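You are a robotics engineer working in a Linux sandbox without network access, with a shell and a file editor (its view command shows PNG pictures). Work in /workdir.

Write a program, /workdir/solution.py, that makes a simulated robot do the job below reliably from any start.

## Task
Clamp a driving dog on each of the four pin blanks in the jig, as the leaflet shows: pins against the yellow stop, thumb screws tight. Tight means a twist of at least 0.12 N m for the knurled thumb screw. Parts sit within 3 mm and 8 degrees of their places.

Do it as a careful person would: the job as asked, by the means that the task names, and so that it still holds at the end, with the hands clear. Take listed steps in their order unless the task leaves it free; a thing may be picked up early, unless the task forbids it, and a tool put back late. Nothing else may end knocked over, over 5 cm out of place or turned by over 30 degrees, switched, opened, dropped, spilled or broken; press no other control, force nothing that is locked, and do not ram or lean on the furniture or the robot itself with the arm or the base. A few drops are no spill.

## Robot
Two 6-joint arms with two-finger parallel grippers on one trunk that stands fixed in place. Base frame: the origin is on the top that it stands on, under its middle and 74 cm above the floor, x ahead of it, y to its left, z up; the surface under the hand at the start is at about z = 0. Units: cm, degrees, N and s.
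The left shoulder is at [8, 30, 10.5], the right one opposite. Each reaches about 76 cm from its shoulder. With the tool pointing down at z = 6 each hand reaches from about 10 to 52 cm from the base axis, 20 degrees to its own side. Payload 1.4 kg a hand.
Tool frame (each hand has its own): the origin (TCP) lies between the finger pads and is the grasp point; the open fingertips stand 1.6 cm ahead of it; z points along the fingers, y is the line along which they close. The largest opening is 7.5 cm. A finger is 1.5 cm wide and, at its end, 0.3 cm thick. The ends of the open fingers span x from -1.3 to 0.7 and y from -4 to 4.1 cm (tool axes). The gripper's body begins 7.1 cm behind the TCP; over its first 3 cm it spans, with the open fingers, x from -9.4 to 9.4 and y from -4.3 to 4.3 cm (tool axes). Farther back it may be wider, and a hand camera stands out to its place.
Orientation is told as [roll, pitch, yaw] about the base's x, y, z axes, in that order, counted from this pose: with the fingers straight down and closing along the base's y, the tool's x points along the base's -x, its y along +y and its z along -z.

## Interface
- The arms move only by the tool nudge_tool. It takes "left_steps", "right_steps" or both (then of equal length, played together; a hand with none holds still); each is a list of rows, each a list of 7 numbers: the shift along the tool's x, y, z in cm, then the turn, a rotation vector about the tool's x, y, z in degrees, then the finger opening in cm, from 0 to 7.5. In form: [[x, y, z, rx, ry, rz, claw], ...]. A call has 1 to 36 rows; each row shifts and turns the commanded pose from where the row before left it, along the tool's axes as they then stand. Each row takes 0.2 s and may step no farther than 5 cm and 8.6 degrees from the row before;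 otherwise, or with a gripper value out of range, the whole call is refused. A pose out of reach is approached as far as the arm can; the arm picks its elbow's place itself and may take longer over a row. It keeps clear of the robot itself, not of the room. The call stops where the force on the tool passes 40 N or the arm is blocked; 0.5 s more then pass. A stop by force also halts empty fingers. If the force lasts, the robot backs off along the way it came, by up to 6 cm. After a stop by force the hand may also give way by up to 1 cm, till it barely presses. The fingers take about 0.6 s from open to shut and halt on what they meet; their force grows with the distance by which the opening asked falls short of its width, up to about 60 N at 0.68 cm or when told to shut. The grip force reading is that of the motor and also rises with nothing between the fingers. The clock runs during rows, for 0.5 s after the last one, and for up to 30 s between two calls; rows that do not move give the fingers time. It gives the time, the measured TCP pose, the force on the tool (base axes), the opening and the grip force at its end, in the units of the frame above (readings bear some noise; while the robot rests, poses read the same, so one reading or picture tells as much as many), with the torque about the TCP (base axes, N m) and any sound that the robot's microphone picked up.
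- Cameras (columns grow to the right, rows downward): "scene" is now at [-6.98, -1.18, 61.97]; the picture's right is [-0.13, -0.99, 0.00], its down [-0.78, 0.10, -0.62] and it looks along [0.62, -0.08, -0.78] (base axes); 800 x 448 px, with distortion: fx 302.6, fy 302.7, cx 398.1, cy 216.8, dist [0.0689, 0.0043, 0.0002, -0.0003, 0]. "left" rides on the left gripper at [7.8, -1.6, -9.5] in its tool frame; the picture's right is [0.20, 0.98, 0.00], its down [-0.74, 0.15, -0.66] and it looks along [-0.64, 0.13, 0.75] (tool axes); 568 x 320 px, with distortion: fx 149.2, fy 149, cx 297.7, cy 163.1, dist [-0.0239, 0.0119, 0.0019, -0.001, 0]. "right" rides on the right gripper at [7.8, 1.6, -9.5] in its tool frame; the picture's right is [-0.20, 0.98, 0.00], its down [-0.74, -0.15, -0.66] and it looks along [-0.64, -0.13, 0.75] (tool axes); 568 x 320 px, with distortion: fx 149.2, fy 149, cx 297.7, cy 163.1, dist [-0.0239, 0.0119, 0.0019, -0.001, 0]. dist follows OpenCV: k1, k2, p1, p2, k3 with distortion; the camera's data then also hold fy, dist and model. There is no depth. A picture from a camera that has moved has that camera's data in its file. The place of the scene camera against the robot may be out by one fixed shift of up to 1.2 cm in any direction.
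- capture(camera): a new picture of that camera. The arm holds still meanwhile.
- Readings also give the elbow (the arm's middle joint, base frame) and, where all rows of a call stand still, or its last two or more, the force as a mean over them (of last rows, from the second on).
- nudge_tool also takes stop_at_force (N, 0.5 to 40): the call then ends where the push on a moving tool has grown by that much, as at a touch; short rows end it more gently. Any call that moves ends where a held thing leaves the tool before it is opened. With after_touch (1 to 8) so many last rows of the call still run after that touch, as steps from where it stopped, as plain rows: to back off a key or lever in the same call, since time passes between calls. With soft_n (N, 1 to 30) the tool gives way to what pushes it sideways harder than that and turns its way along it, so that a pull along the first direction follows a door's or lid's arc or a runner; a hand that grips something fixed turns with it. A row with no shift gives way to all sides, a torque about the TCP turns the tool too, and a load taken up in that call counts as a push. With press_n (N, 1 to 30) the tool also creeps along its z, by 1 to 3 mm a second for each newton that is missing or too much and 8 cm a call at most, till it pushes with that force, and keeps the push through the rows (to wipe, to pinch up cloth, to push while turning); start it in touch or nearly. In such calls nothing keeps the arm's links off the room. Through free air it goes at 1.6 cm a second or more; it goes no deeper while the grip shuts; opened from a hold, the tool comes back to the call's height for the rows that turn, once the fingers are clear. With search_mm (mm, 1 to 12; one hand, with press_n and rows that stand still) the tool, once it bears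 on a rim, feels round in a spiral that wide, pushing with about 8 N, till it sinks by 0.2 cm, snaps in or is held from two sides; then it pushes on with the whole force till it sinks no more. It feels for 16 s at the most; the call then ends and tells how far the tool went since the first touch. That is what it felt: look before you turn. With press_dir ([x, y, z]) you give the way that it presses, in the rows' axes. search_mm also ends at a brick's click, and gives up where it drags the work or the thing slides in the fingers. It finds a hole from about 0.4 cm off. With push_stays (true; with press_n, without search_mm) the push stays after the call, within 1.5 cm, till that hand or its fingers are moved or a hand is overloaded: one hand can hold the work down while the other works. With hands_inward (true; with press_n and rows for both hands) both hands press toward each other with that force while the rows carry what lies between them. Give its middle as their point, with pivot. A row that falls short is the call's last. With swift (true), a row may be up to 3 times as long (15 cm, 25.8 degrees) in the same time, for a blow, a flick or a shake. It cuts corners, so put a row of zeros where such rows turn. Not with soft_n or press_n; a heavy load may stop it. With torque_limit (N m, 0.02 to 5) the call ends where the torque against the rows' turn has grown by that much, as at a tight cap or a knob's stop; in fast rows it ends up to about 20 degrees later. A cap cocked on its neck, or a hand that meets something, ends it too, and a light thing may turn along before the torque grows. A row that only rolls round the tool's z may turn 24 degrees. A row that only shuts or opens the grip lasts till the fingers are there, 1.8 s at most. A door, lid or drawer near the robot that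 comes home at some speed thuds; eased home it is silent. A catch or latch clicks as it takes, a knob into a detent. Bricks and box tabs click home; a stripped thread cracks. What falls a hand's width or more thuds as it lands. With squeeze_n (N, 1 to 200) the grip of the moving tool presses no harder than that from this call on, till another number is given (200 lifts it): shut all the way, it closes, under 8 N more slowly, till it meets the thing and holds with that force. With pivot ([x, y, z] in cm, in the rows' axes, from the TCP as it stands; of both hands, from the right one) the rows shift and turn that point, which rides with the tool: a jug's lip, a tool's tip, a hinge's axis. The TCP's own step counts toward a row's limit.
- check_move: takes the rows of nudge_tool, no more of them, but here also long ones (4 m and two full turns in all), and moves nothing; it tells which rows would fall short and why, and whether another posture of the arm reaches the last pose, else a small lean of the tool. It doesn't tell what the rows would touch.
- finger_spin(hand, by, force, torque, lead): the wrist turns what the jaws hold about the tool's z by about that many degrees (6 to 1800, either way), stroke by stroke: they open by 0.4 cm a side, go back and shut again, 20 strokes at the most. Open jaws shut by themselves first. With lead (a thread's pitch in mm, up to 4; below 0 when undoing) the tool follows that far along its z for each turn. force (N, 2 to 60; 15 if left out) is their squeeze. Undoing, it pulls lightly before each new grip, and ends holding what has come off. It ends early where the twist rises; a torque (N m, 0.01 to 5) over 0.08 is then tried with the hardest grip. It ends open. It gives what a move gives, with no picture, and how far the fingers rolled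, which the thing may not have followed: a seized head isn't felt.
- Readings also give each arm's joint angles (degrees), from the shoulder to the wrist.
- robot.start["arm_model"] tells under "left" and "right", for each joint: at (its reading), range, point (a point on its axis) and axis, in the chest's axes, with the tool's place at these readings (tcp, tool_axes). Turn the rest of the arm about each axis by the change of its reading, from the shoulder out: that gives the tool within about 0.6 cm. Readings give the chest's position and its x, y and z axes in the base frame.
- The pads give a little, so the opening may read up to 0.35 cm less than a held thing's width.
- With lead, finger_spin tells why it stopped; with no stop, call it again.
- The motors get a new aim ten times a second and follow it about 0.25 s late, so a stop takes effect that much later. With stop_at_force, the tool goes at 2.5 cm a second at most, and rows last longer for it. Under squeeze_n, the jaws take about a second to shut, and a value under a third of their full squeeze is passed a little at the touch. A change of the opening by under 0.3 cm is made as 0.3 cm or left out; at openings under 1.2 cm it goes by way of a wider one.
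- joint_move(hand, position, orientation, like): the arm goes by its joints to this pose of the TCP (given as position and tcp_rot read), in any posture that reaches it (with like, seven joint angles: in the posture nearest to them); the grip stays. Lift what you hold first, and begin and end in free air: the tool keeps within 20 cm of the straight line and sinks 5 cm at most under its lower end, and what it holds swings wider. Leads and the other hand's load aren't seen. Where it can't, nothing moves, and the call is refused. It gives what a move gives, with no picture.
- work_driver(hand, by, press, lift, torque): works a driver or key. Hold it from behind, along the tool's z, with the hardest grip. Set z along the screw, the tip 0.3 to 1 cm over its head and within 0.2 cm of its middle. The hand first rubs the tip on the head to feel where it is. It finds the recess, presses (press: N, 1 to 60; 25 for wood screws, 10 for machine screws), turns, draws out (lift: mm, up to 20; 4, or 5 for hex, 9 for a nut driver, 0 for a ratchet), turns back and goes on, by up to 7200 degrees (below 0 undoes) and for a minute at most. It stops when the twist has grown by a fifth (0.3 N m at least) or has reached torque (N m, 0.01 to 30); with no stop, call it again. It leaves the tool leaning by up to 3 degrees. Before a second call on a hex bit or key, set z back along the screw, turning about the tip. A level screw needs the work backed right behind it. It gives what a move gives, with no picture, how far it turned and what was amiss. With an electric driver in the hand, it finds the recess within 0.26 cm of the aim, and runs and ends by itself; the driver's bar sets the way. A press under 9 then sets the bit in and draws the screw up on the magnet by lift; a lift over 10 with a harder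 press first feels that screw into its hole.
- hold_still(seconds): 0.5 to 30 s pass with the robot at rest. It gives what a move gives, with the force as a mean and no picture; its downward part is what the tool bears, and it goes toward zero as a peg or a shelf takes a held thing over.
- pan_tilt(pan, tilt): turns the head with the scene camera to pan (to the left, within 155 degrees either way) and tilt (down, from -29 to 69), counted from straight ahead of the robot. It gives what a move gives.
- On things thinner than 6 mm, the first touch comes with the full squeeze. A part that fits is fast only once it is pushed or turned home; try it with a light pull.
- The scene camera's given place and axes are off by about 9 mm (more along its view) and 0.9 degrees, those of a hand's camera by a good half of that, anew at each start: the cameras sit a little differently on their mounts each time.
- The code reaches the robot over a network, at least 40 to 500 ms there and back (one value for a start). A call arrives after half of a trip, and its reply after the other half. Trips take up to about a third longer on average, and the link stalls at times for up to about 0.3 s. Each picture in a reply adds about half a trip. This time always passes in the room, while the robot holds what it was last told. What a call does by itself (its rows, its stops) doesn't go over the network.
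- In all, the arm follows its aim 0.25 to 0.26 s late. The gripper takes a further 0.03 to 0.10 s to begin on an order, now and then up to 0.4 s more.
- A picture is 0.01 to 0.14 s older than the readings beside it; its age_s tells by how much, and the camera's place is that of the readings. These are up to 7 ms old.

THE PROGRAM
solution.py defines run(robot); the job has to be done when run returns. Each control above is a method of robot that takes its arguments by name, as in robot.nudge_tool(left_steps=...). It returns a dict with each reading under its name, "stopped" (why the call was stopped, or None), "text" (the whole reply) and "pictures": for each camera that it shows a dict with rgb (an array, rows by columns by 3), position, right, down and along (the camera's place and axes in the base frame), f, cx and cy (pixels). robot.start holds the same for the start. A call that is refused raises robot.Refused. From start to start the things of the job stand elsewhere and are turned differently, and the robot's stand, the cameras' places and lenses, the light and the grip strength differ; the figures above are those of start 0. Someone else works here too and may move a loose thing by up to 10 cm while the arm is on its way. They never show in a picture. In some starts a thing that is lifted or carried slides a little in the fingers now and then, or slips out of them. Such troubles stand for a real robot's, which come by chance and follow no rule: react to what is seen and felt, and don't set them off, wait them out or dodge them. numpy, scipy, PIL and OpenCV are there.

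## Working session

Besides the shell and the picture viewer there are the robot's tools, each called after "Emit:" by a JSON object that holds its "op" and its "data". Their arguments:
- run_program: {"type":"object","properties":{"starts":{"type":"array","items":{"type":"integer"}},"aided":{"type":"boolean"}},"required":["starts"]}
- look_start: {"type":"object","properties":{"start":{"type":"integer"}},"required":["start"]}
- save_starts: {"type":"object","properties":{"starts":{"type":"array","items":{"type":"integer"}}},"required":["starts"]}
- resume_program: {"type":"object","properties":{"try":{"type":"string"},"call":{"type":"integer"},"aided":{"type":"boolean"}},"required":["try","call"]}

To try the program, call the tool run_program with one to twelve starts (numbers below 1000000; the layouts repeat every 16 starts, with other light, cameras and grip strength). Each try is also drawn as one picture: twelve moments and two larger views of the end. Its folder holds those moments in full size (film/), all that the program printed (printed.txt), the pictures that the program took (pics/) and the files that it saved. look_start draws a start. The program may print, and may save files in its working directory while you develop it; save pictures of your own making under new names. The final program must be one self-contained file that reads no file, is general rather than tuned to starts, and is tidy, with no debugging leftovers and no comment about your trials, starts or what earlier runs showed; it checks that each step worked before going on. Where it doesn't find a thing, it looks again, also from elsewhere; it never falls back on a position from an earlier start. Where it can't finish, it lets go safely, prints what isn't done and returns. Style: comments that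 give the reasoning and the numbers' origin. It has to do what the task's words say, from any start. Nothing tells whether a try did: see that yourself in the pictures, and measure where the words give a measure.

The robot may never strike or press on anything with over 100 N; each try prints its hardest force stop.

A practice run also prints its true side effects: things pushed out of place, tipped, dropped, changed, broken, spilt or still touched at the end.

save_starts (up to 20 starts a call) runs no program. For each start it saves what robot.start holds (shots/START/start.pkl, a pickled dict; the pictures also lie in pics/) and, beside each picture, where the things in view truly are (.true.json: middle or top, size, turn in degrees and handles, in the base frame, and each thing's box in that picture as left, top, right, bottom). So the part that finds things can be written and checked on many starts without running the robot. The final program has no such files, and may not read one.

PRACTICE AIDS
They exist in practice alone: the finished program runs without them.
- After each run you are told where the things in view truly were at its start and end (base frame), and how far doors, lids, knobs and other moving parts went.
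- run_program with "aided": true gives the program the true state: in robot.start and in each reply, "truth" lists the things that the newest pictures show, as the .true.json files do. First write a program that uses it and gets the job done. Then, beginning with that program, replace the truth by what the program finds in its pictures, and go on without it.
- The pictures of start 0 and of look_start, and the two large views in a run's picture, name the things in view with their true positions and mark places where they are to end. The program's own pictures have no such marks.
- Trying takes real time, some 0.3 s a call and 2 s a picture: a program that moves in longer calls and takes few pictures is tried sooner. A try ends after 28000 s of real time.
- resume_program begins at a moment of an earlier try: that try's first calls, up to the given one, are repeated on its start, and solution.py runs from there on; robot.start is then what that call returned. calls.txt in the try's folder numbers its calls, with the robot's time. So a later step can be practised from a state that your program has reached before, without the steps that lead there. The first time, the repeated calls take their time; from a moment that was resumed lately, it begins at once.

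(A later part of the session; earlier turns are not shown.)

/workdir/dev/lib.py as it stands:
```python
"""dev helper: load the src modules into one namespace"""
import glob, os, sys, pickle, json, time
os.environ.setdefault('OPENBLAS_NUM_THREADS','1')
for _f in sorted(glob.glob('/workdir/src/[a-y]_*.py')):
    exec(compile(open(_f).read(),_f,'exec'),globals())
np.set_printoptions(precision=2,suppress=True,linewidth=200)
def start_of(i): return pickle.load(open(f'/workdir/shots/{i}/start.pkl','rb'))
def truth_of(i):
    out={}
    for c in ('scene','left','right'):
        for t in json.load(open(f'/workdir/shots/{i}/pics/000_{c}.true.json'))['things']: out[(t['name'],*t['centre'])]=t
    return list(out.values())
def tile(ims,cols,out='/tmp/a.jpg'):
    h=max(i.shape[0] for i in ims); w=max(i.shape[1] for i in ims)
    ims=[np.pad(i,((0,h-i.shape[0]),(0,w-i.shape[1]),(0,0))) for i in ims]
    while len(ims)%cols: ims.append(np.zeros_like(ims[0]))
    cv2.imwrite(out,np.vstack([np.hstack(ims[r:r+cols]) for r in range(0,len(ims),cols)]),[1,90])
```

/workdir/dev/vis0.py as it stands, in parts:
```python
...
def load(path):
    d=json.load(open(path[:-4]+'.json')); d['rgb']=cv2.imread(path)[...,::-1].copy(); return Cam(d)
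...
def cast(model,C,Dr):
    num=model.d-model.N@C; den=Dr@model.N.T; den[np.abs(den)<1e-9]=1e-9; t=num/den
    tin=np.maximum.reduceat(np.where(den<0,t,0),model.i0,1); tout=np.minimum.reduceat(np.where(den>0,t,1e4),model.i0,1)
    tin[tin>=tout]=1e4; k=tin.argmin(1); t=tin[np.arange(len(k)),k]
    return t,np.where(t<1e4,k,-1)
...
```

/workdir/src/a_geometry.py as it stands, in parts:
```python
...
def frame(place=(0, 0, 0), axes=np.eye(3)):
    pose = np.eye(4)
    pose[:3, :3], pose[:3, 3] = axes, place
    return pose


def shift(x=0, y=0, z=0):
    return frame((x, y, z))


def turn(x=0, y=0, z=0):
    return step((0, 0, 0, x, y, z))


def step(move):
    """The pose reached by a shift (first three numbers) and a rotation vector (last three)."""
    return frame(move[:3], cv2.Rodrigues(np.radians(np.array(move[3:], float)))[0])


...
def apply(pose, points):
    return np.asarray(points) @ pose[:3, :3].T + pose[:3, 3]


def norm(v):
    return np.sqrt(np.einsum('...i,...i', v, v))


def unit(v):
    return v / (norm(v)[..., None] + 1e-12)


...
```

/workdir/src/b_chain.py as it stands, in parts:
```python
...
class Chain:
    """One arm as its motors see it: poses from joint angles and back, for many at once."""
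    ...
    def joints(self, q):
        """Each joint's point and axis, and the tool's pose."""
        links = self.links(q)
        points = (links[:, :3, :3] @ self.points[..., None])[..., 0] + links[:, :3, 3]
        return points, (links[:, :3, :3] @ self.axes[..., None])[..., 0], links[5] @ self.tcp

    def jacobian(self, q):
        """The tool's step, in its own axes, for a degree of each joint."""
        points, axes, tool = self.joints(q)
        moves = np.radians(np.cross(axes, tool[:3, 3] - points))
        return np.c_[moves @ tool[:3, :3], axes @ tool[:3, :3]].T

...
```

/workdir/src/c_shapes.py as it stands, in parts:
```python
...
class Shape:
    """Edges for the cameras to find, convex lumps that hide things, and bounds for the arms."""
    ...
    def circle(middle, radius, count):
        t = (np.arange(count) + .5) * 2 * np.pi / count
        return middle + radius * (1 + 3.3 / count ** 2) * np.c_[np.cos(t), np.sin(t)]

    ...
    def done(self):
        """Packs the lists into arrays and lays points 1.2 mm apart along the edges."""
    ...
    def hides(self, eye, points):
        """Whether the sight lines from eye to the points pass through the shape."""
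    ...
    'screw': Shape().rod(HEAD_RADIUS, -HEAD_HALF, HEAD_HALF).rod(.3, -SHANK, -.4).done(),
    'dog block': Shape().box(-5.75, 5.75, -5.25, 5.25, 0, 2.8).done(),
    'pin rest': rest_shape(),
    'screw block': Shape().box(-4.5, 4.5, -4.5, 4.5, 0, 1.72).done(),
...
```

View /tmp/a.jpg

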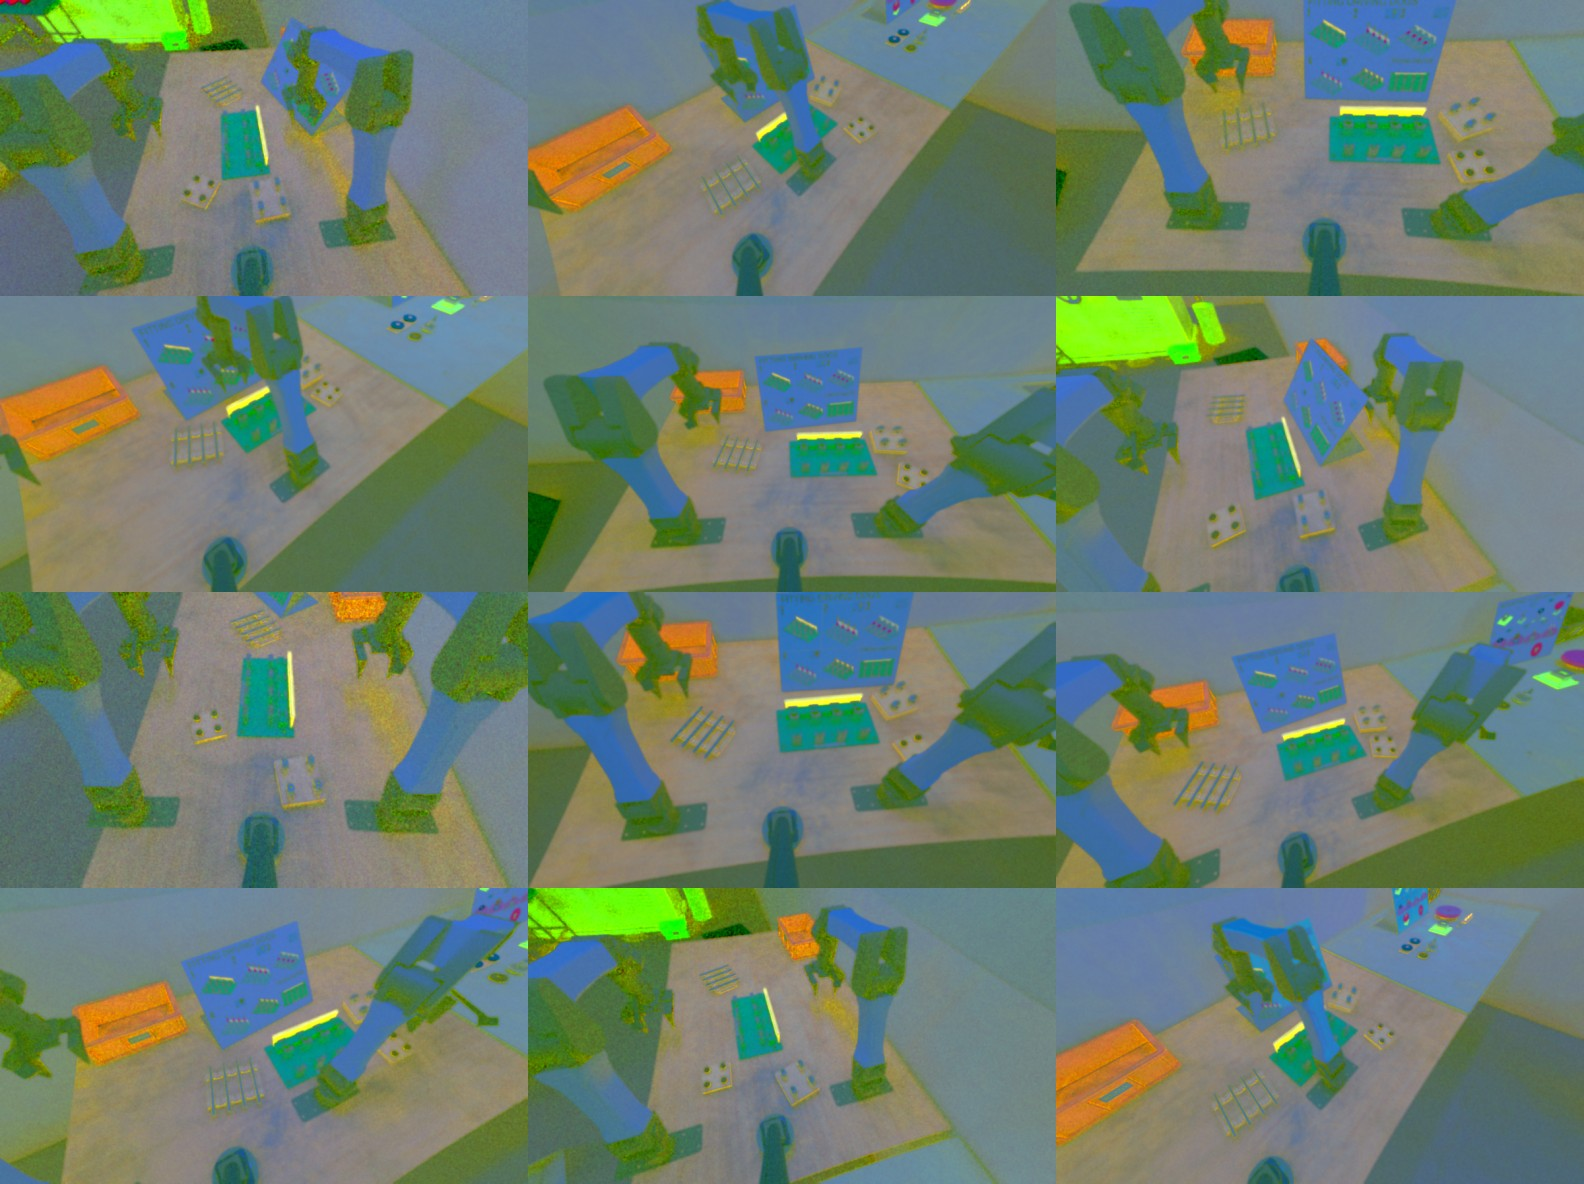

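```bash
cd /workdir/src && cat > d_belief.py <<'E'
# ------------------------------------------------------------------------------- the estimate

class Belief:
    """A Kalman filter over all unknown errors. It also stands for the base frame."""

    def __init__(self):
        self.x, self.cov = np.zeros(0), np.zeros((0, 0))

    def pose(self):
        return np.eye(4)

    def unknowns(self):
        return np.zeros(0, int)

    def add(self, spread):
        index = np.arange(len(spread)) + len(self.x)
        self.x, self.cov = np.pad(self.x, (0, len(index))), np.pad(self.cov, (0, len(index)))
        self.loosen(index, spread)
        return index

    def loosen(self, index, spread):
        self.cov[index, index] += np.square(spread)

    def relation(self, a, b):
        """b's pose in a's frame, the unknowns that bear on it, and its step for each of them."""
        index = np.setxor1d(a.unknowns(), b.unknowns())
        pose, slopes = inv(a.pose()) @ b.pose(), []
        for i in index:
            self.x[i] += 1e-4
            d = inv(a.pose() @ pose) @ b.pose() * 1e4
            self.x[i] -= 1e-4
            slopes.append([*d[:3, 3], *np.degrees([d[2, 1], d[0, 2], d[1, 0]])])
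        return pose, index, np.transpose(slopes)

    def expect(self, a, b):
        """b's pose in a's frame and the covariance of its error, in b's axes."""
        pose, index, slopes = self.relation(a, b)
        return pose, slopes @ self.cov[np.ix_(index, index)] @ slopes.T + 1e-6 * np.eye(6)

    def learn(self, a, b, pose, weight, pull=np.zeros(6)):
        """Takes in a measurement of b's pose in a's frame.

        It comes as the curvature (weight) and slope (pull) of its log likelihood at pose, so
        that it may leave some directions open. The second round mends the linearisation.
        """
        before = self.x.copy()
        for _ in range(2):
            now, index, slopes = self.relation(a, b)
            cross = self.cov[:, index] @ slopes.T
            gain = cross @ np.linalg.inv(np.eye(6) + weight @ slopes @ cross[index])
            miss = slopes @ (self.x - before)[index] - gap(pose, now)
            self.x = before + gain @ (weight @ miss + pull)
        self.cov -= gain @ weight @ cross.T
        self.cov = (self.cov + self.cov.T) / 2


class Thing:
    """Something rigid whose pose on its parent (the table, a store, a hand) is uncertain."""

    def __init__(self, belief, kind, parent=None, pose=np.eye(4), spread=np.zeros(6)):
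        self.belief, self.kind, self.shape = belief, kind, SHAPES.get(kind)
        self.index = belief.add(np.zeros(6))
        self.put(parent, pose, spread)

    def put(self, parent, pose, spread):
        """Forgets what was known; with no parent, the thing's place is unknown."""
        self.parent, self.nominal = parent, pose
        self.belief.x[self.index] = self.belief.cov[self.index] = self.belief.cov[:, self.index] = 0
        self.loosen(spread)

    def loosen(self, spread):
        self.belief.loosen(self.index, spread)

    def pass_to(self, parent, spread):
        """Changes the parent and keeps what is known of the pose."""
        pose, index, slopes = self.belief.relation(parent, self)
        cov = self.belief.cov
        cross = slopes @ cov[index]
        cross[:, self.index] = cross[:, index] @ slopes.T
        cov[self.index], cov[:, self.index] = cross, cross.T
        self.parent, self.nominal, self.belief.x[self.index] = parent, pose, 0
        self.loosen(spread)

    def local(self):
        return self.nominal @ step(self.belief.x[self.index])

    def pose(self):
        return self.parent.pose() @ self.local()

    def unknowns(self):
        return np.r_[self.parent.unknowns(), self.index]

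    def known(self):
        return self.parent is not None and (not isinstance(self.parent, Thing) or self.parent.known())


E
cat > e_view.py <<'E'
# ------------------------------------------------------------------------------------ seeing

BINS = 8  # edge directions are told apart in steps of 22.5 degrees


def ramp(value, zero, one):
    return np.clip((value - zero) / (one - zero), 0, 1).astype(np.float32)


def sample(image, pixels, method=cv2.INTER_LINEAR):
    return cv2.remap(image, pixels.astype(np.float32), None, method)


def shadowed(eye, points, centres, radii):
    """Whether the sight lines from eye to the points pass through any of the balls."""
    rays, centres = points - eye, centres - eye
    dots, lengths = rays @ centres.T, norm(rays)[:, None] ** 2
    t = np.clip(dots / lengths, 0, 1)
    return (norm(centres) ** 2 - t * (2 * dots - t * lengths) < radii ** 2).any(1)


class Fit:
    """An outline laid on a picture: its pose before the camera and how well the edges agree."""
    pose, weight, pull = np.eye(4), np.zeros((6, 6)), np.zeros(6)
    count, quality, surprise = 0, 0., 0.

    def merit(self):
        """Edges found beyond the third that clutter yields by chance, less the prior's doubt."""
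        return (self.quality - .3) * self.count - self.surprise / 2


class View:
    """One picture, with the camera that took it and whatever may stand in its way."""

    def __init__(self, picture, eye, things, balls):
        self.eye, self.belief, self.things, self.balls = eye, eye.belief, things, balls
        self.focal = np.array([picture['f'], picture['fy']])
        self.centre, self.lens = np.array([picture['cx'], picture['cy']]), picture['dist']
        image = picture['rgb'].astype(np.float32)
        self.size = np.array(image.shape[1::-1])
        # Exposure differs between cameras, so all are brought to one brightness.
        self.image = image * (130 / np.percentile(image[::4, ::4].mean(2), 70)).astype(np.float32)
        self.nearest = None

    def pixels(self, points):
        p = points[..., :2] / np.maximum(points[..., 2:], .1)
        r = np.minimum(norm(p)[..., None] ** 2, 9)
        k1, k2, p1, p2, k3 = self.lens
        skew = np.array([p2, p1])
        bent = p * (1 + r * (k1 + r * (k2 + r * k3)) + 2 * (p @ skew)[..., None]) + r * skew
        return bent * self.focal + self.centre

    def framed(self, points, border=3):
        uv = self.pixels(points)
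        return (points[..., 2] > 1) & ((uv > border) & (uv < self.size - 1 - border)).all(-1)

    def outline(self, group, spacing=3.):
        """Visible points, some pixels apart, on a group's edges, in its first member's frame."""
        camera, home = self.eye.pose(), inv(group[0].pose())
        points, strides = [], []
        for thing in group:
            shape, pose = thing.shape, thing.pose()
            seen = inv(camera) @ pose
            sight = inv(seen)[:3, 3] - shape.middles
            one, two = (sight * shape.face1).sum(1) > 0, (sight * shape.face2).sum(1) > 0
            facing = np.where(shape.smooth, one ^ two, one | two)[shape.owner]
            p, s = shape.points[facing], shape.strides[facing]
            inside = self.framed(apply(seen, p))
            p, s = p[inside], s[inside]
            run = np.cumsum(norm(self.pixels(apply(seen, p + s)) - self.pixels(apply(seen, p))))
            kept = np.diff(run // spacing, prepend=0) > 0
            points.append(apply(pose, p[kept]))
            strides.append(s[kept] @ pose[:3, :3].T)
        points, strides = np.concatenate(points), np.concatenate(strides)
        if group[0].kind != 'fingers':
            free = ~self.hidden(points)
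            points, strides = points[free], strides[free]
        return apply(home, points), strides @ home[:3, :3].T

    def hidden(self, points):
        eye = self.eye.pose()[:3, 3]
        hidden = shadowed(eye, points, *self.balls)
        for thing in self.things:
            if thing.known():
                pose, (middle, half, _) = thing.pose(), thing.shape.hull
                near = ~hidden & shadowed(eye, points, (pose @ middle)[None, :3, 3], norm(half))
                if near.any():
                    hidden[near] = thing.shape.hides(apply(inv(pose), eye), apply(inv(pose), points[near]))
        return hidden

    def project(self, pose, points, strides):
        """Pixels, directions across the edges, and the pixels' motion for each step of the pose."""
        uv = self.pixels(apply(pose, points))
        across = unit(self.pixels(apply(pose, points + strides / 10)) - uv)[:, ::-1] * (-1, 1)
        flow = [self.pixels(apply(pose @ step(d), points)) - uv for d in np.eye(6) * 1e-3]
        return uv, across, np.stack(flow, -1) * 1e3

    def edge_table(self):
        """For each direction and pixel, the nearest edge pixel that runs about that way."""
        if self.nearest is None:
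            soft = cv2.GaussianBlur(self.image, (0, 0), .7)
            gx, gy = cv2.Sobel(soft, -1, 1, 0), cv2.Sobel(soft, -1, 0, 1)
            edges = cv2.Canny(gx.astype(np.int16), gy.astype(np.int16), 25, 50, L2gradient=True) > 0
            twice = np.arctan2(2 * (gx * gy).sum(2), (gx * gx - gy * gy).sum(2))
            tables = []
            for k in range(BINS):
                chosen = edges & (np.cos(twice - 2 * np.pi * k / BINS) > .7)
                chosen[0, 0] = True
                _, label = cv2.distanceTransformWithLabels(
                    (~chosen).astype(np.uint8), cv2.DIST_L2, 5, labelType=cv2.DIST_LABEL_PIXEL)
                tables.append(np.argwhere(chosen)[:, ::-1].astype(np.int16)[label - 1])
            self.nearest = np.array(tables)
        return self.nearest

    def search(self, pose, cov, points, strides):
        """Steps from the expected pose that lay the outline on edges, the best few first.

        Thousands of draws from the prior are ranked by their distance to like edges, and the
        best of them are pulled onto those edges.
        """
        thin = slice(None, None, len(points) // 160 + 1)
        uv, across, flow = self.project(pose, points[thin], strides[thin])
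        slopes = np.einsum('ni,nik->nk', across, flow)
        doubt = np.sqrt(np.einsum('nik,kl,nil', flow, cov, flow) / len(uv))
        if doubt < 1.2:
            return [np.zeros(6)]
        kind = np.rint(np.arctan2(across[:, 1], across[:, 0]) * BINS / np.pi).astype(int) % BINS
        firm = np.linalg.inv(cov)

        def misses(moves):
            turned = Rotation.from_rotvec(moves[:, 3:], degrees=True).as_matrix()
            at = self.pixels(apply(pose, points[thin] @ turned.transpose(0, 2, 1) + moves[:, None, :3]))
            cell = np.clip(np.rint(at), 0, self.size - 1).astype(int)
            return self.edge_table()[kind, cell[..., 1], cell[..., 0]] - at

        def ranked(moves, reach):
            near = np.exp(-.5 * (norm(misses(moves)) / reach) ** 2).sum(1)
            return moves[np.argsort(.25 * ((moves @ firm) * moves).sum(1) - near)]

        draws = np.random.default_rng(0).normal(size=(int(min(3000, 100 + 30 * doubt ** 2)), 6))
        draws[0] = 0
        reach = np.clip(doubt / 3, 1.5, 5)
        moves = ranked(1.3 * draws @ np.linalg.cholesky(cov).T, reach)[:120]
        for reach in np.geomspace(reach * 1.5, 1.2, 8):
            miss = misses(moves)
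            weighted = (1 + (norm(miss) / reach) ** 2)[..., None] ** -2 * slopes / reach ** 2
            pull = np.einsum('hnk,hn->hk', weighted, (miss * across).sum(2)) - moves @ firm
            curve = weighted.transpose(0, 2, 1) @ slopes + firm
            moves = moves + np.linalg.solve(curve, pull[..., None])[..., 0]
        best = []
        for move in ranked(moves, 1):
            if len(best) < 3 and all(norm(flow @ (move - other)).mean() > 1.5 for other in best):
                best.append(move)
        return best

    def edges_near(self, uv, across, reach):
        """Offset across each point to the likeliest edge, to a fraction of a pixel, and its strength."""
        offsets = np.arange(-np.ceil(reach) - 1, np.ceil(reach) + 1.1, .5)
        comb, along = uv[:, None] + offsets[:, None] * across[:, None], across[:, None, ::-1] * (1, -1)
        before, on, after = (sample(self.image, comb + k * along, cv2.INTER_CUBIC) for k in (-1, 0, 1))
        profile = (before + on + after) / 3
        slope = norm(profile[:, 2:] - profile[:, :-2])
        left, mid, right = slope[:, :-2], slope[:, 1:-1], slope[:, 2:]
        peak = (mid >= left) & (mid > right)
        offset = offsets[2:-2] + peak * .25 * (right - left) / np.maximum(2 * mid - left - right, 1e-6)
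        # A slope of 10 grey levels a pixel counts half; so does an edge that crosses at 30 degrees.
        askew = norm(after - before)[:, 2:-2] / 2
        strength = peak * mid ** 2 / (mid ** 2 + 3 * askew ** 2 + 100)
        pick = np.arange(len(uv)), np.argmax(strength * np.exp(-(offset / reach) ** 2), 1)
        return offset[pick], strength[pick]

    def refine(self, expected, cov, move, points, strides):
        fit, firm = Fit(), np.linalg.inv(cov)
        fit.pose = expected @ step(move)
        for reach in (2.5, 2, 1.5, 1.5):
            uv, across, flow = self.project(fit.pose, points, strides)
            offset, strength = self.edges_near(uv, across, reach)
            strength = strength * self.framed(apply(fit.pose, points))
            slopes, move = np.einsum('ni,nik->nk', across, flow), np.zeros(6)
            for scale in (.7, .5, .35, .35):
                # Neighbouring points err alike, so each counts as if it were good to 0.7 pixels.
                trust = strength / (1 + ((offset - slopes @ move) / (reach * scale)) ** 2) ** 2 / .5
                fit.weight = (slopes.T * trust) @ slopes
                pull = slopes.T @ (trust * offset) - firm @ gap(expected, fit.pose)
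                move = np.linalg.solve(fit.weight + firm, pull)
            fit.pose, offset = fit.pose @ step(move), offset - slopes @ move
        fit.pull, moved = slopes.T @ (trust * offset), gap(expected, fit.pose)
        fit.count, fit.surprise = len(uv), moved @ firm @ moved
        fit.quality = np.mean(ramp(strength, .15, .6) * (abs(offset) < .7))
        return fit

    def fit(self, group):
        """Fits the outline of things that move as one, starting from what is believed of the first."""
        points, strides = self.outline(group)
        if len(points) < 12:
            return Fit()
        expected, cov = self.belief.expect(self.eye, group[0])
        return max((self.refine(expected, cov, move, points, strides)
                    for move in self.search(expected, cov, points, strides)), key=Fit.merit)

    def accept(self, thing, fit):
        # However many edges agree, the shapes themselves are only true to 0.1 mm and 0.05 degrees.
        floor = np.linalg.inv(np.eye(6) + fit.weight * np.repeat((.01, .05), 3) ** 2)
        self.belief.learn(self.eye, thing, fit.pose, floor @ fit.weight, floor @ fit.pull)


E
cat > f_plan_view.py <<'E'
CELL = .4
TABLE_X, TABLE_Y = np.arange(-6, 90, CELL), np.arange(-84, 60, CELL)  # all that the arms can reach


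class TopView:
    """A picture laid out flat at a given height, to find things wherever they stand.

    Colours are taken as log ratios against the table's wood, which cancels the light's cast.
    """

    def __init__(self, view):
        self.view, self.layers = view, {}
        logs = np.log(cv2.GaussianBlur(view.image, (0, 0), .7) + 8)
        red, green, blue = cv2.split(logs)
        self.colours = np.dstack([logs.mean(2), red - blue, green - (red + blue) / 2])
        flat, seen = self.flat(0)
        near = np.hypot(TABLE_X[:, None] - 25, TABLE_Y + 15) < 40  # the table before the robot
        wood = flat[(seen > 0) & near]
        wood = wood[wood[:, 1] > .1]
        self.colours -= np.median(wood, 0) if len(wood) else (4.8, .4, .04)

    def flat(self, height):
        camera = self.view.eye.pose()
        grid = np.dstack(np.broadcast_arrays(TABLE_X[:, None], TABLE_Y, height))
        points = apply(inv(camera), grid)
        coarse = grid[1::3, 1::3]
        blocked = shadowed(camera[:3, 3], coarse.reshape(-1, 3), *self.view.balls)
        blocked = np.kron(blocked.reshape(coarse.shape[:2]), np.ones((3, 3))) > 0
        seen = self.view.framed(points) & ~blocked
        return sample(self.colours, self.view.pixels(points)), seen.astype(np.float32)

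    def layer(self, name, height):
        """Evidence for a colour, from -1 to 1, and 0 where the table isn't seen."""
        if (name, height) not in self.layers:
            flat, seen = self.flat(height)
            light, warm, green = cv2.split(flat)
            if name == 'blue':
                yes = ramp(warm, -.4, -.6)
            elif name == 'yellow':
                yes = ramp(warm, .1, .35) * ramp(green, .08, .16)
            elif name == 'white':
                yes = ramp(light, 0, .25) * ramp(warm, -.12, -.24)
            elif name == 'dark':
                yes = ramp(light, -.35, -.8)
            elif name == 'grey':
                yes = ramp(warm, -.03, -.25)
            else:  # 'lines': twice the direction across the edges, as a complex number
                soft = cv2.GaussianBlur(light, (0, 0), .5)
                slope = cv2.Sobel(soft, -1, 0, 1) + 1j * cv2.Sobel(soft, -1, 1, 0)
                yes = slope ** 2 / (abs(slope) ** 2 + .5)
            self.layers[name, height] = (yes if name == 'lines' else 2 * yes - 1) * seen
        return self.layers[name, height]

    def candidates(self, marks, yaws, count):
        """The best poses on the table for a pattern of marks, as (score, pose).

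        A mark is (layer, height, points, weight); a full match scores about 1.
        """
        best, best_yaw = np.full((len(TABLE_X), len(TABLE_Y)), -9.), 0
        for yaw in yaws:
            score = 0
            for name, height, points, weight in marks:
                cells = np.rint(points @ turn(z=yaw)[:2, :2].T / CELL).astype(int)
                half = abs(cells).max()
                kernel = np.zeros((2 * half + 1,) * 2, np.float32)
                np.add.at(kernel, tuple(cells.T + half), abs(weight) / len(cells))
                layer = self.layer(name, height) * np.sign(weight)
                if name == 'lines':
                    layer = (layer * np.exp(-2j * np.radians(yaw))).real
                score = score + cv2.filter2D(layer.astype(np.float32), -1, kernel, borderType=0)
            best_yaw, best = np.where(score > best, yaw, best_yaw), np.maximum(best, score)
        found = []
        for _ in range(count):
            i, j = np.unravel_index(best.argmax(), best.shape)
            found.append((best[i, j], shift(TABLE_X[i], TABLE_Y[j]) @ turn(z=best_yaw[i, j])))
            best[max(i - 6, 0):i + 7, max(j - 6, 0):j + 7] = -9
        return found


def patch(x0, x1, y0, y1):
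    return np.mgrid[x0:x1 + .01:.25, y0:y1 + .01:.25].reshape(2, -1).T


def band(inner, outer):
    points = patch(-outer, outer, -outer, outer)
    return points[(norm(points) >= inner) & (norm(points) <= outer)]


def pattern(kind, places):
    """Marks by which a thing shows from above; places are the poses of the parts that it holds."""
    def around(points):
        return np.concatenate([points + place[:2, 3] for place in places])

    if kind == 'jig':
        border = np.r_[patch(-15.5, -14, -16, 16), patch(-13, 3, 17, 18.5), patch(-13, 3, -18.5, -17)]
        return [('blue', .6, patch(-12.5, 0, -15.5, 15.5), .5), ('blue', .6, border, -.2),
                ('yellow', 5, patch(2.2, 3, -12.5, 12.5), .3)]
    if kind == 'leaflet':
        marks = []
        for height in (2, 7, 12, 17, 22):
            y = height * .508 - 9.65
            marks += [('white', height, patch(-20.5, 20.5, y, y), .12),
                      ('white', height, np.r_[patch(-25, -22, y, y), patch(22, 25, y, y)], -.04)]
        return marks + [('white', 0, patch(-20, 20, -13, -10.5), -.2)]
    if kind == 'pin rest':
        return [('lines', 2.6, around(patch(-.6, .6, -7, 7)), 2),
                ('lines', 2.6, around(np.r_[patch(1.8, 2.4, -7, 7), patch(-2.4, -1.8, -7, 7)]), -2)]
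    name, height, size = ('grey', 5.3, 1) if kind == 'dog block' else ('dark', 2.9, .8)
    return [(name, height, around(band(0, size)), .5), (name, height, around(band(2.2, 3.1)), -.5)]


E
cat > g_arm.py <<'E'
# ---------------------------------------------------------------------------------- the arms

def camera_pose(picture):
    axes = np.c_[picture['right'], picture['down'], picture['along']]
    return frame(picture['position'], Rotation.from_matrix(axes).as_matrix())


def finger_shape(width):
    """The fingers' outline as their own camera sees it."""
    tip, toe, knee, hip = (.49, .08, 1.61), (.6, .29, 1.52), (.66, .76, -1.31), (.7, 1.92, -4.2)
    heel, back = (-.73, .08, 1.62), (-4, .08, -2.88)
    lines = [(tip, toe), (toe, knee), (knee, hip)] + [(heel, tip), (back, heel)] * (width > 4.4)
    shape, seen = Shape(), np.array([1., 0, -1])
    for side in (-1, 1):
        for ends in (np.array(lines) + (0, width / 2, 0)) * (1, side, 1):
            shape.edges.append((*ends, seen, seen, False))
    shape.lumps.append(np.zeros((1, 4)))
    return shape.done()


class Arm:
    """An arm with its camera: where it truly is, and how to get it where it should be."""

    def __init__(self, robot, belief, side):
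        self.robot, self.belief, self.side = robot, belief, side
        self.chain = Chain(robot.start, side)
        # The readings miss a zero offset, play in the gears and sag under the hand's weight in
        # each joint, and a small shift of the whole arm.
        self.offset = belief.add([1.2] * 6)
        self.play = belief.add([.15, .05, .05, .05, .1, .1])
        self.sag = belief.add([.3] * 6)
        self.stand = belief.add([.1] * 3)
        self.lean = np.zeros(6)  # which end of its play each joint is at, from -1 to 1
        self.q, self.held = None, None
        self.read(robot.start)
        self.aim = self.reading.copy()
        mount = inv(self.reading) @ camera_pose(robot.start['pictures'][side])
        self.eye = Thing(belief, 'camera', self, mount, [.45] * 3 + [.5] * 3)
        self.fingers = Thing(belief, 'fingers', self)
        self.claw = min(self.width, 7.5)

    def read(self, reply):
        axes = Rotation.from_euler('xyz', reply[self.side + '_tcp_rot'], degrees=True).as_matrix()
        self.reading = frame(reply[self.side + '_position'], axes) @ DOWNWARD
        self.width = reply[self.side + '_width']
        # The angles come in tenths of a degree, nearly a millimetre at the hand. The position
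        # comes ten times finer, so it is used to sharpen them.
        q = np.array(reply[self.side + '_joint angles'])[JOINTS]
        trust = np.repeat((5., 1.), 3)
        slopes = self.chain.jacobian(q) * trust[:, None]
        miss = gap(self.chain.tool(q), self.reading) * trust
        self.note(q + np.linalg.solve(slopes.T @ slopes + np.eye(6), slopes.T @ miss))

    def note(self, q):
        """Follows the joints through their play; the error model ages as they move."""
        if self.q is not None:
            play = np.maximum(abs(self.belief.x[self.play]), .03)
            self.lean = np.clip(self.lean + (q - self.q) / play, -1, 1)
            self.belief.loosen(self.offset, .012 * np.sqrt(abs(q - self.q)))
        self.q, self.load = q, self.weight(q)

    def weight(self, q):
        """The lever of the hand's weight about each joint, in units of 30 cm."""
        points, axes, tool = self.chain.joints(q)
        return (np.cross(apply(tool, (-4, 0, -10)) - points, -UP) * axes).sum(1) / 30

    def error(self, lean, load):
        x = self.belief.x
        return x[self.offset] - x[self.play] * lean + x[self.sag] * load

    def angles(self):
        """The joints' true angles."""
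        return self.q + self.error(self.lean, self.load)

    def pose(self):
        return shift(*self.belief.x[self.stand]) @ self.chain.tool(self.angles())

    def unknowns(self):
        return np.r_[self.offset, self.play, self.sag, self.stand]

    def solve(self, poses):
        return self.chain.solve(shift(*-self.belief.x[self.stand]) @ poses)

    def hand(self, width, camera=True):
        """The hand's balls at an opening."""
        balls = HAND_BALLS[:, :4].copy()
        balls[:, 1] += HAND_BALLS[:, 4] * width / 2
        if camera:
            eye = self.eye.local()
            balls = np.r_[balls, [[*apply(eye, (0, 0, -.9)), 1.6], [3, eye[1, 3] / 2, -11, 1.2]]]
        return balls


E
cat > /workdir/dev/show.py <<'E'
from lib import *
def draw(view,items,s=2,crop=None,flip=None):
    """items: (group, fit-or-None, colour)"""
    im=cv2.resize(np.clip(view.image[...,::-1]*1.15,0,255).astype(np.uint8),None,fx=s,fy=s,interpolation=cv2.INTER_CUBIC)
    for g,f,col in items:
        P,S=view.outline(g,max(1.,4/s))
        M=f.pose if f is not None and f.count else inv(view.eye.pose())@g[0].pose()
        for u in view.pixels(apply(M,P)):
            cv2.circle(im,tuple(np.rint(((u+.5)*s-.5)*16).astype(int)),12,col,-1,cv2.LINE_AA,4)
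    if crop: x,y,w,h=[int(v) for v in crop]; im=im[max(0,y*s):(y+h)*s,max(0,x*s):(x+w)*s]
    return im[::-1,::-1].copy() if (view.size[1]==320 if flip is None else flip) else im
class Fake:
    def __init__(s,st): s.start=st
STARTS=sorted(int(d) for d in os.listdir('/workdir/shots'))
E
cd /workdir; cat > /tmp/t.py <<'E'
import sys; sys.path.insert(0,'/workdir/dev')
from show import *
P,NOM,X=pickle.load(open('/workdir/dev/fing.pkl','rb'))
E=[]
for i in range(16):
    st=start_of(i); b=Belief()
    for side in ('left','right'):
        a=Arm(Fake(st),b,side); v=View(st['pictures'][side],a.eye,[],(np.zeros((0,3)),np.zeros(0)))
        a.fingers.shape=finger_shape(a.width); t=time.time(); f=v.fit([a.fingers]); v.accept(a.fingers,f)
        ref=NOM[side]@step(X[i,side])@shift(-.2,0,.2)
        e=gap(ref,inv(a.eye.local())); E.append(e)
        print(i,side,f.count,round(f.quality,2),round(f.surprise,1),e,round(time.time()-t,2))
print(np.median(E,0),np.std(E,0)); print(np.sqrt(np.diag(b.expect(a.eye,a.fingers)[1])))
E
python /tmp/t.py
```

```text
0 left 98 0.99 0.5 [-0.   -0.    0.01 -0.03  0.   -0.08] 0.56
0 right 99 0.97 1.5 [ 0.   -0.    0.01 -0.03  0.04 -0.04] 0.35
1 left 99 0.88 4.9 [0.01 0.01 0.02 0.01 0.08 0.09] 0.26
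1 right 99 0.91 0.8 [-0.   -0.    0.01 -0.02 -0.03 -0.01] 0.16
2 left 98 0.97 7.1 [-0.    0.    0.02  0.   -0.01  0.01] 0.19
2 right 99 0.97 5.2 [-0.   -0.    0.02  0.03  0.    0.  ] 0.15
3 left 99 0.81 1.7 [-0.    0.    0.   -0.   -0.16  0.09] 0.18
3 right 99 0.98 1.2 [-0.    0.    0.01 -0.01 -0.05  0.02] 0.16
4 left 99 0.93 1.3 [ 0.01  0.01  0.01  0.04 -0.08  0.1 ] 0.17
4 right 100 0.96 10.4 [ 0.02 -0.01 -0.01 -0.06  0.2  -0.17] 0.18
5 left 99 0.88 1.7 [0.   0.   0.03 0.01 0.13 0.04] 0.17
5 right 99 0.94 5.4 [ 0.   -0.01  0.01 -0.12  0.02 -0.25] 0.16
6 left 99 0.9 1.2 [ 0.    0.01  0.02  0.02 -0.02  0.12] 0.18
6 right 99 0.95 0.8 [-0.   -0.    0.01 -0.03 -0.05 -0.03] 0.17
7 left 98 0.83 5.7 [ 0.02  0.01 -0.02  0.03 -0.02  0.19] 0.17
7 right 99 0.97 3.8 [-0.   -0.01  0.02 -0.   -0.05 -0.06] 0.16
8 left 98 0.86 2.1 [0.   0.01 0.02 0.08 0.03 0.19] 0.17
8 right 99 0.98 1.5 [-0.   -0.    0.01 -0.01 -0.04 -0.01] 0.17
9 left 99 0.86 3.6 [-0.    0.    0.02 -0.01  0.01  0.02] 0.17
9 right 99 0.95 3.1 [-0.01 -0.    0.01  0.01 -0.11 -0.01] 0.16
10 left 99 0.85 4.7 [ 0.    0.    0.02 -0.02  0.06 -0.  ] 0.15
10 right 99 0.96 9.3 [ 0.   -0.    0.01 -0.04 -0.03 -0.1 ] 0.16
11 left 99 0.83 2.4 [0.   0.   0.03 0.04 0.12 0.02] 0.15
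11 right 99 0.88 1.3 [ 0.    0.   -0.   -0.05  0.06  0.02] 0.15
12 left 98 0.8 1.5 [0.   0.   0.01 0.04 0.   0.04] 0.15
12 right 99 0.93 1.0 [-0.   -0.    0.02 -0.01 -0.08 -0.05] 0.16
13 left 99 0.84 5.1 [-0.   -0.    0.02 -0.06  0.06 -0.09] 0.16
13 right 100 0.97 11.0 [ 0.   -0.   -0.02 -0.07 -0.1  -0.09] 0.16
14 left 98 0.98 8.2 [-0.    0.01  0.01 -0.01 -0.03  0.05] 0.16
14 right 99 1.0 9.5 [ 0.01 -0.01  0.01 -0.02  0.07 -0.09] 0.17
15 left 99 0.96 1.4 [-0.    0.    0.02 -0.   -0.02 -0.01] 0.16
15 right 99 0.99 3.6 [ 0.   -0.    0.02 -0.07  0.06 -0.1 ] 0.15
[ 0.   -0.    0.01 -0.01 -0.01 -0.  ] [0.01 0.01 0.01 0.04 0.07 0.09]
[0.03 0.02 0.05 0.22 0.32 0.38]
```

```bash
cd /workdir/src && cat > j_bench.py <<'E'
# --------------------------------------------------------------------------- finding the things

ON_TABLE = np.array([1, 1, .02, .05, .05, 5])  # a thing that stands flat can only slide and turn
IN_STORE = {'dog': (.05, .05, .03, 1, 1, 3), 'pin': (.15, .06, .03, 0, .2, .6),
            'screw': (.05, .05, .03, 1.5, 1.5, 0)}
SYMMETRY = {'jig': 360, 'leaflet': 360, 'dog block': 180, 'pin rest': 180, 'screw block': 90}
MAST = np.array([(0, 0, 1, 6.5), (-.5, 0, 6, 5)] + [(-2, 0, z, 3.5) for z in range(10, 45, 4)])


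class Bench:
    """The robot and the things before it, as far as they are known."""

    def __init__(self, robot):
        self.robot, self.belief = robot, Belief()
        belief = self.belief
        self.arms = [Arm(robot, belief, side) for side in ('left', 'right')]
        head = Thing(belief, 'head', belief, spread=[.6] * 3 + [0] * 3)
        self.overhead = Thing(belief, 'camera', head, spread=[.5, .5, .8, .6, .6, .6])
        self.jig, self.leaflet = Thing(belief, 'jig'), Thing(belief, 'leaflet')
        self.stores = {kind: Thing(belief, name) for kind, name in STORES.items()}
        self.parts = {kind: [Thing(belief, kind, store, place, IN_STORE[kind]) for place in PLACES[kind]]
                      for kind, store in self.stores.items()}
        self.things = [self.jig, self.leaflet, *self.stores.values(), *sum(self.parts.values(), [])]

    def group(self, thing):
        """The thing and the parts that rest on it."""
        return [thing] + [part for part in self.things if part.parent is thing]

    def view(self, arm=None, picture=None):
        """A new picture from an arm's camera or, with no arm, from the head's."""
        name = arm.side if arm else 'scene'
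        picture = picture or self.robot.capture(camera=name)['pictures'][name]
        if not arm:
            self.overhead.nominal = camera_pose(picture)
        centres, radii = [MAST[:, :3]], [MAST[:, 3]]
        for other in self.arms:
            c, r = other.chain.balls(other.angles(), other.hand(other.width, other is not arm))
            if other is arm:  # its own hand is known to the pixel, and its links are behind it
                c = c + self.belief.x[arm.stand]
                c, r = np.delete(c, range(7, 14), 0), np.delete(r, range(7, 14)) + .17
            centres.append(c)
            radii.append(r + (other is not arm))
        balls = np.concatenate(centres), np.concatenate(radii)
        return View(picture, arm.eye if arm else self.overhead, self.things, balls)

    def find(self, thing, view, top=None):
        """Seeks a thing that stands on the table all over a picture. Returns whether it was found."""
        top = top or TopView(view)
        places = [part.nominal for part in self.group(thing)[1:]]
        kind = thing.kind
        turns = SYMMETRY[kind] if len(places) == 4 else 360
        old, best = (thing.parent, thing.local()), None
        for score, pose in top.candidates(pattern(kind, places), range(0, turns, 6), 4):
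            thing.put(self.belief, pose, ON_TABLE * (3 if thing is self.leaflet else 1))
            fit = view.fit(self.group(thing))
            self.dbg.append((score, pose, fit))
        thing.put(*old, ON_TABLE)
E
cd /workdir; cat > /tmp/t.py <<'E'
import sys; sys.path.insert(0,'/workdir/dev')
from show import *
ims=[]
for i in map(int,sys.argv[1:]):
    st=start_of(i); b=Bench(Fake(st)); v=b.view(None,st['pictures']['scene']); t=time.time(); top=TopView(v); tr=truth_of(i); items=[]
    for th in (b.jig,b.leaflet,*b.stores.values()):
        b.dbg=[]; b.find(th,v,top); T=[x for x in tr if x['name'].startswith(th.kind)]
        print(i,th.kind[:6].ljust(6),(*T[0]['centre'][:2],T[0]['yaw']) if T else None,' | '.join('%.2f (%.0f,%.0f,%.0f) n%d q%.2f m%.0f'%(s,p[0,3],p[1,3],gap(np.eye(4),p)[5],f.count,f.quality,f.merit()) for s,p,f in b.dbg[:2]))
        s,p,f=b.dbg[0]; th.put(b.belief,p,ON_TABLE*5)
        if f.quality>.5: v.accept(th,f)
        items.append((b.group(th),None,(0,0,255)))
    print('t %.1f'%(time.time()-t))
    im=draw(v,items,1)
    for c,r in zip(*v.balls):
        q=apply(inv(v.eye.pose()),c)
        if r>2.4 and q[2]>5: cv2.circle(im,tuple(v.pixels(q).astype(int)),int((r-1)*v.focal[0]/norm(q)*1.1),(0,255,0),1)
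    ims.append(im)
tile(ims[:6],2)
E
python /tmp/t.py 0 3 4 13 15 2
```

```text
0 jig    None 0.88 (44,-5,-90) n608 q0.83 m324 | 0.70 (46,-5,-90) n593 q0.81 m300
0 leafle (64.5, -29.4, -159.0) 0.53 (63,-27,-162) n113 q0.81 m57 | 0.49 (66,-28,-162) n100 q0.77 m47
0 dog bl (17.6, -6.8, -176.0) 0.62 (18,-6,96) n175 q0.37 m12 | 0.40 (26,-2,144) n223 q0.22 m-19
0 pin re (74.2, 6.7, -148.0) 1.02 (74,8,30) n277 q0.75 m123 | 0.94 (70,6,30) n288 q0.69 m107
0 screw  (23.8, 14.2, 152.0) 0.70 (23,14,60) n159 q0.90 m94 | 0.44 (26,19,66) n157 q0.93 m92
t 27.0
3 jig    None 0.42 (25,-38,0) n325 q0.77 m151 | 0.29 (25,-35,0) n343 q0.82 m176
3 leafle (49.2, -47.6, -92.0) 0.32 (51,-37,180) n75 q0.40 m7 | 0.31 (54,-37,180) n85 q0.38 m6
3 dog bl (27.4, -62.9, -73.0) 0.90 (27,-63,18) n176 q0.43 m22 | 0.56 (33,-61,108) n111 q0.56 m29
3 pin re (21.2, -6.9, -97.0) 0.90 (19,-7,84) n462 q0.77 m218 | 0.72 (16,-6,84) n449 q0.79 m216
3 screw  None 0.69 (3,-56,84) n117 q0.89 m69 | 0.62 (25,-28,0) n45 q0.32 m-0
t 26.7
4 jig    None 0.78 (37,-18,0) n831 q0.83 m436 | 0.59 (38,-15,0) n814 q0.83 m429
4 leafle None 0.80 (54,-12,-90) n167 q0.78 m80 | 0.74 (57,-12,-90) n160 q0.82 m82
4 dog bl (37.5, -43.5, -67.0) 0.86 (38,-43,24) n285 q0.39 m24 | 0.44 (32,-46,114) n292 q0.71 m110
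4 pin re (33.4, 25.6, -73.0) 0.86 (47,-26,0) n180 q0.36 m7 | 0.84 (42,-25,0) n193 q0.36 m8
4 screw  (22.1, -40.9, -80.0) 0.82 (22,-40,12) n154 q0.91 m93 | 0.75 (36,-14,0) n38 q0.44 m3
t 29.8
13 jig    None 0.78 (36,-17,0) n650 q0.83 m342 | 0.58 (37,-20,0) n646 q0.83 m341
13 leafle None 0.78 (55,-10,-84) n234 q0.89 m135 | 0.73 (58,-10,-84) n229 q0.84 m121
13 dog bl (36.9, -41.4, -95.0) 0.70 (38,-42,84) n203 q0.84 m109 | 0.37 (46,5,96) n165 q0.33 m5
13 pin re (32.7, 19.7, -100.0) 0.90 (32,20,84) n395 q0.67 m145 | 0.86 (54,-25,6) n148 q0.41 m14
13 screw  (21.0, -44.7, -116.0) 0.77 (37,-14,0) n29 q0.56 m4 | 0.76 (37,-22,0) n26 q0.40 m0
t 30.8
15 jig    None 0.79 (42,-6,-90) n688 q0.77 m320 | 0.65 (39,-6,-90) n710 q0.76 m326
15 leafle (54.4, -23.5, -174.0) 0.83 (52,-23,-174) n242 q0.70 m85 | 0.77 (54,-24,-174) n235 q0.67 m78
15 dog bl (16.8, -8.8, 175.0) 0.75 (16,-10,174) n245 q0.80 m122 | 0.48 (22,-10,174) n229 q0.40 m22
15 pin re (74.9, 13.6, 169.0) 0.90 (73,12,168) n318 q0.62 m101 | 0.87 (58,-24,84) n23 q0.50 m3
15 screw  (22.2, 16.2, -172.0) 0.71 (20,15,6) n161 q0.92 m99 | 0.41 (26,16,6) n170 q0.89 m94
t 28.1
2 jig    None 0.87 (45,-4,-90) n747 q0.84 m400 | 0.68 (48,-4,-90) n727 q0.85 m394
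2 leafle None 0.25 (21,-38,-36) n98 q0.33 m1 | 0.24 (87,-2,-18) n135 q0.37 m8
2 dog bl (13.6, -9.1, -170.0) 0.71 (15,-8,102) n222 q0.39 m20 | 0.43 (9,-10,12) n239 q0.48 m35
2 pin re (74.5, 3.5, -149.0) 1.27 (76,4,30) n335 q0.67 m124 | 1.09 (72,2,30) n338 q0.64 m110
2 screw  (30.0, 16.0, -163.0) 0.81 (32,17,18) n162 q0.95 m106 | 0.51 (78,6,30) n51 q0.53 m11
t 29.6
```

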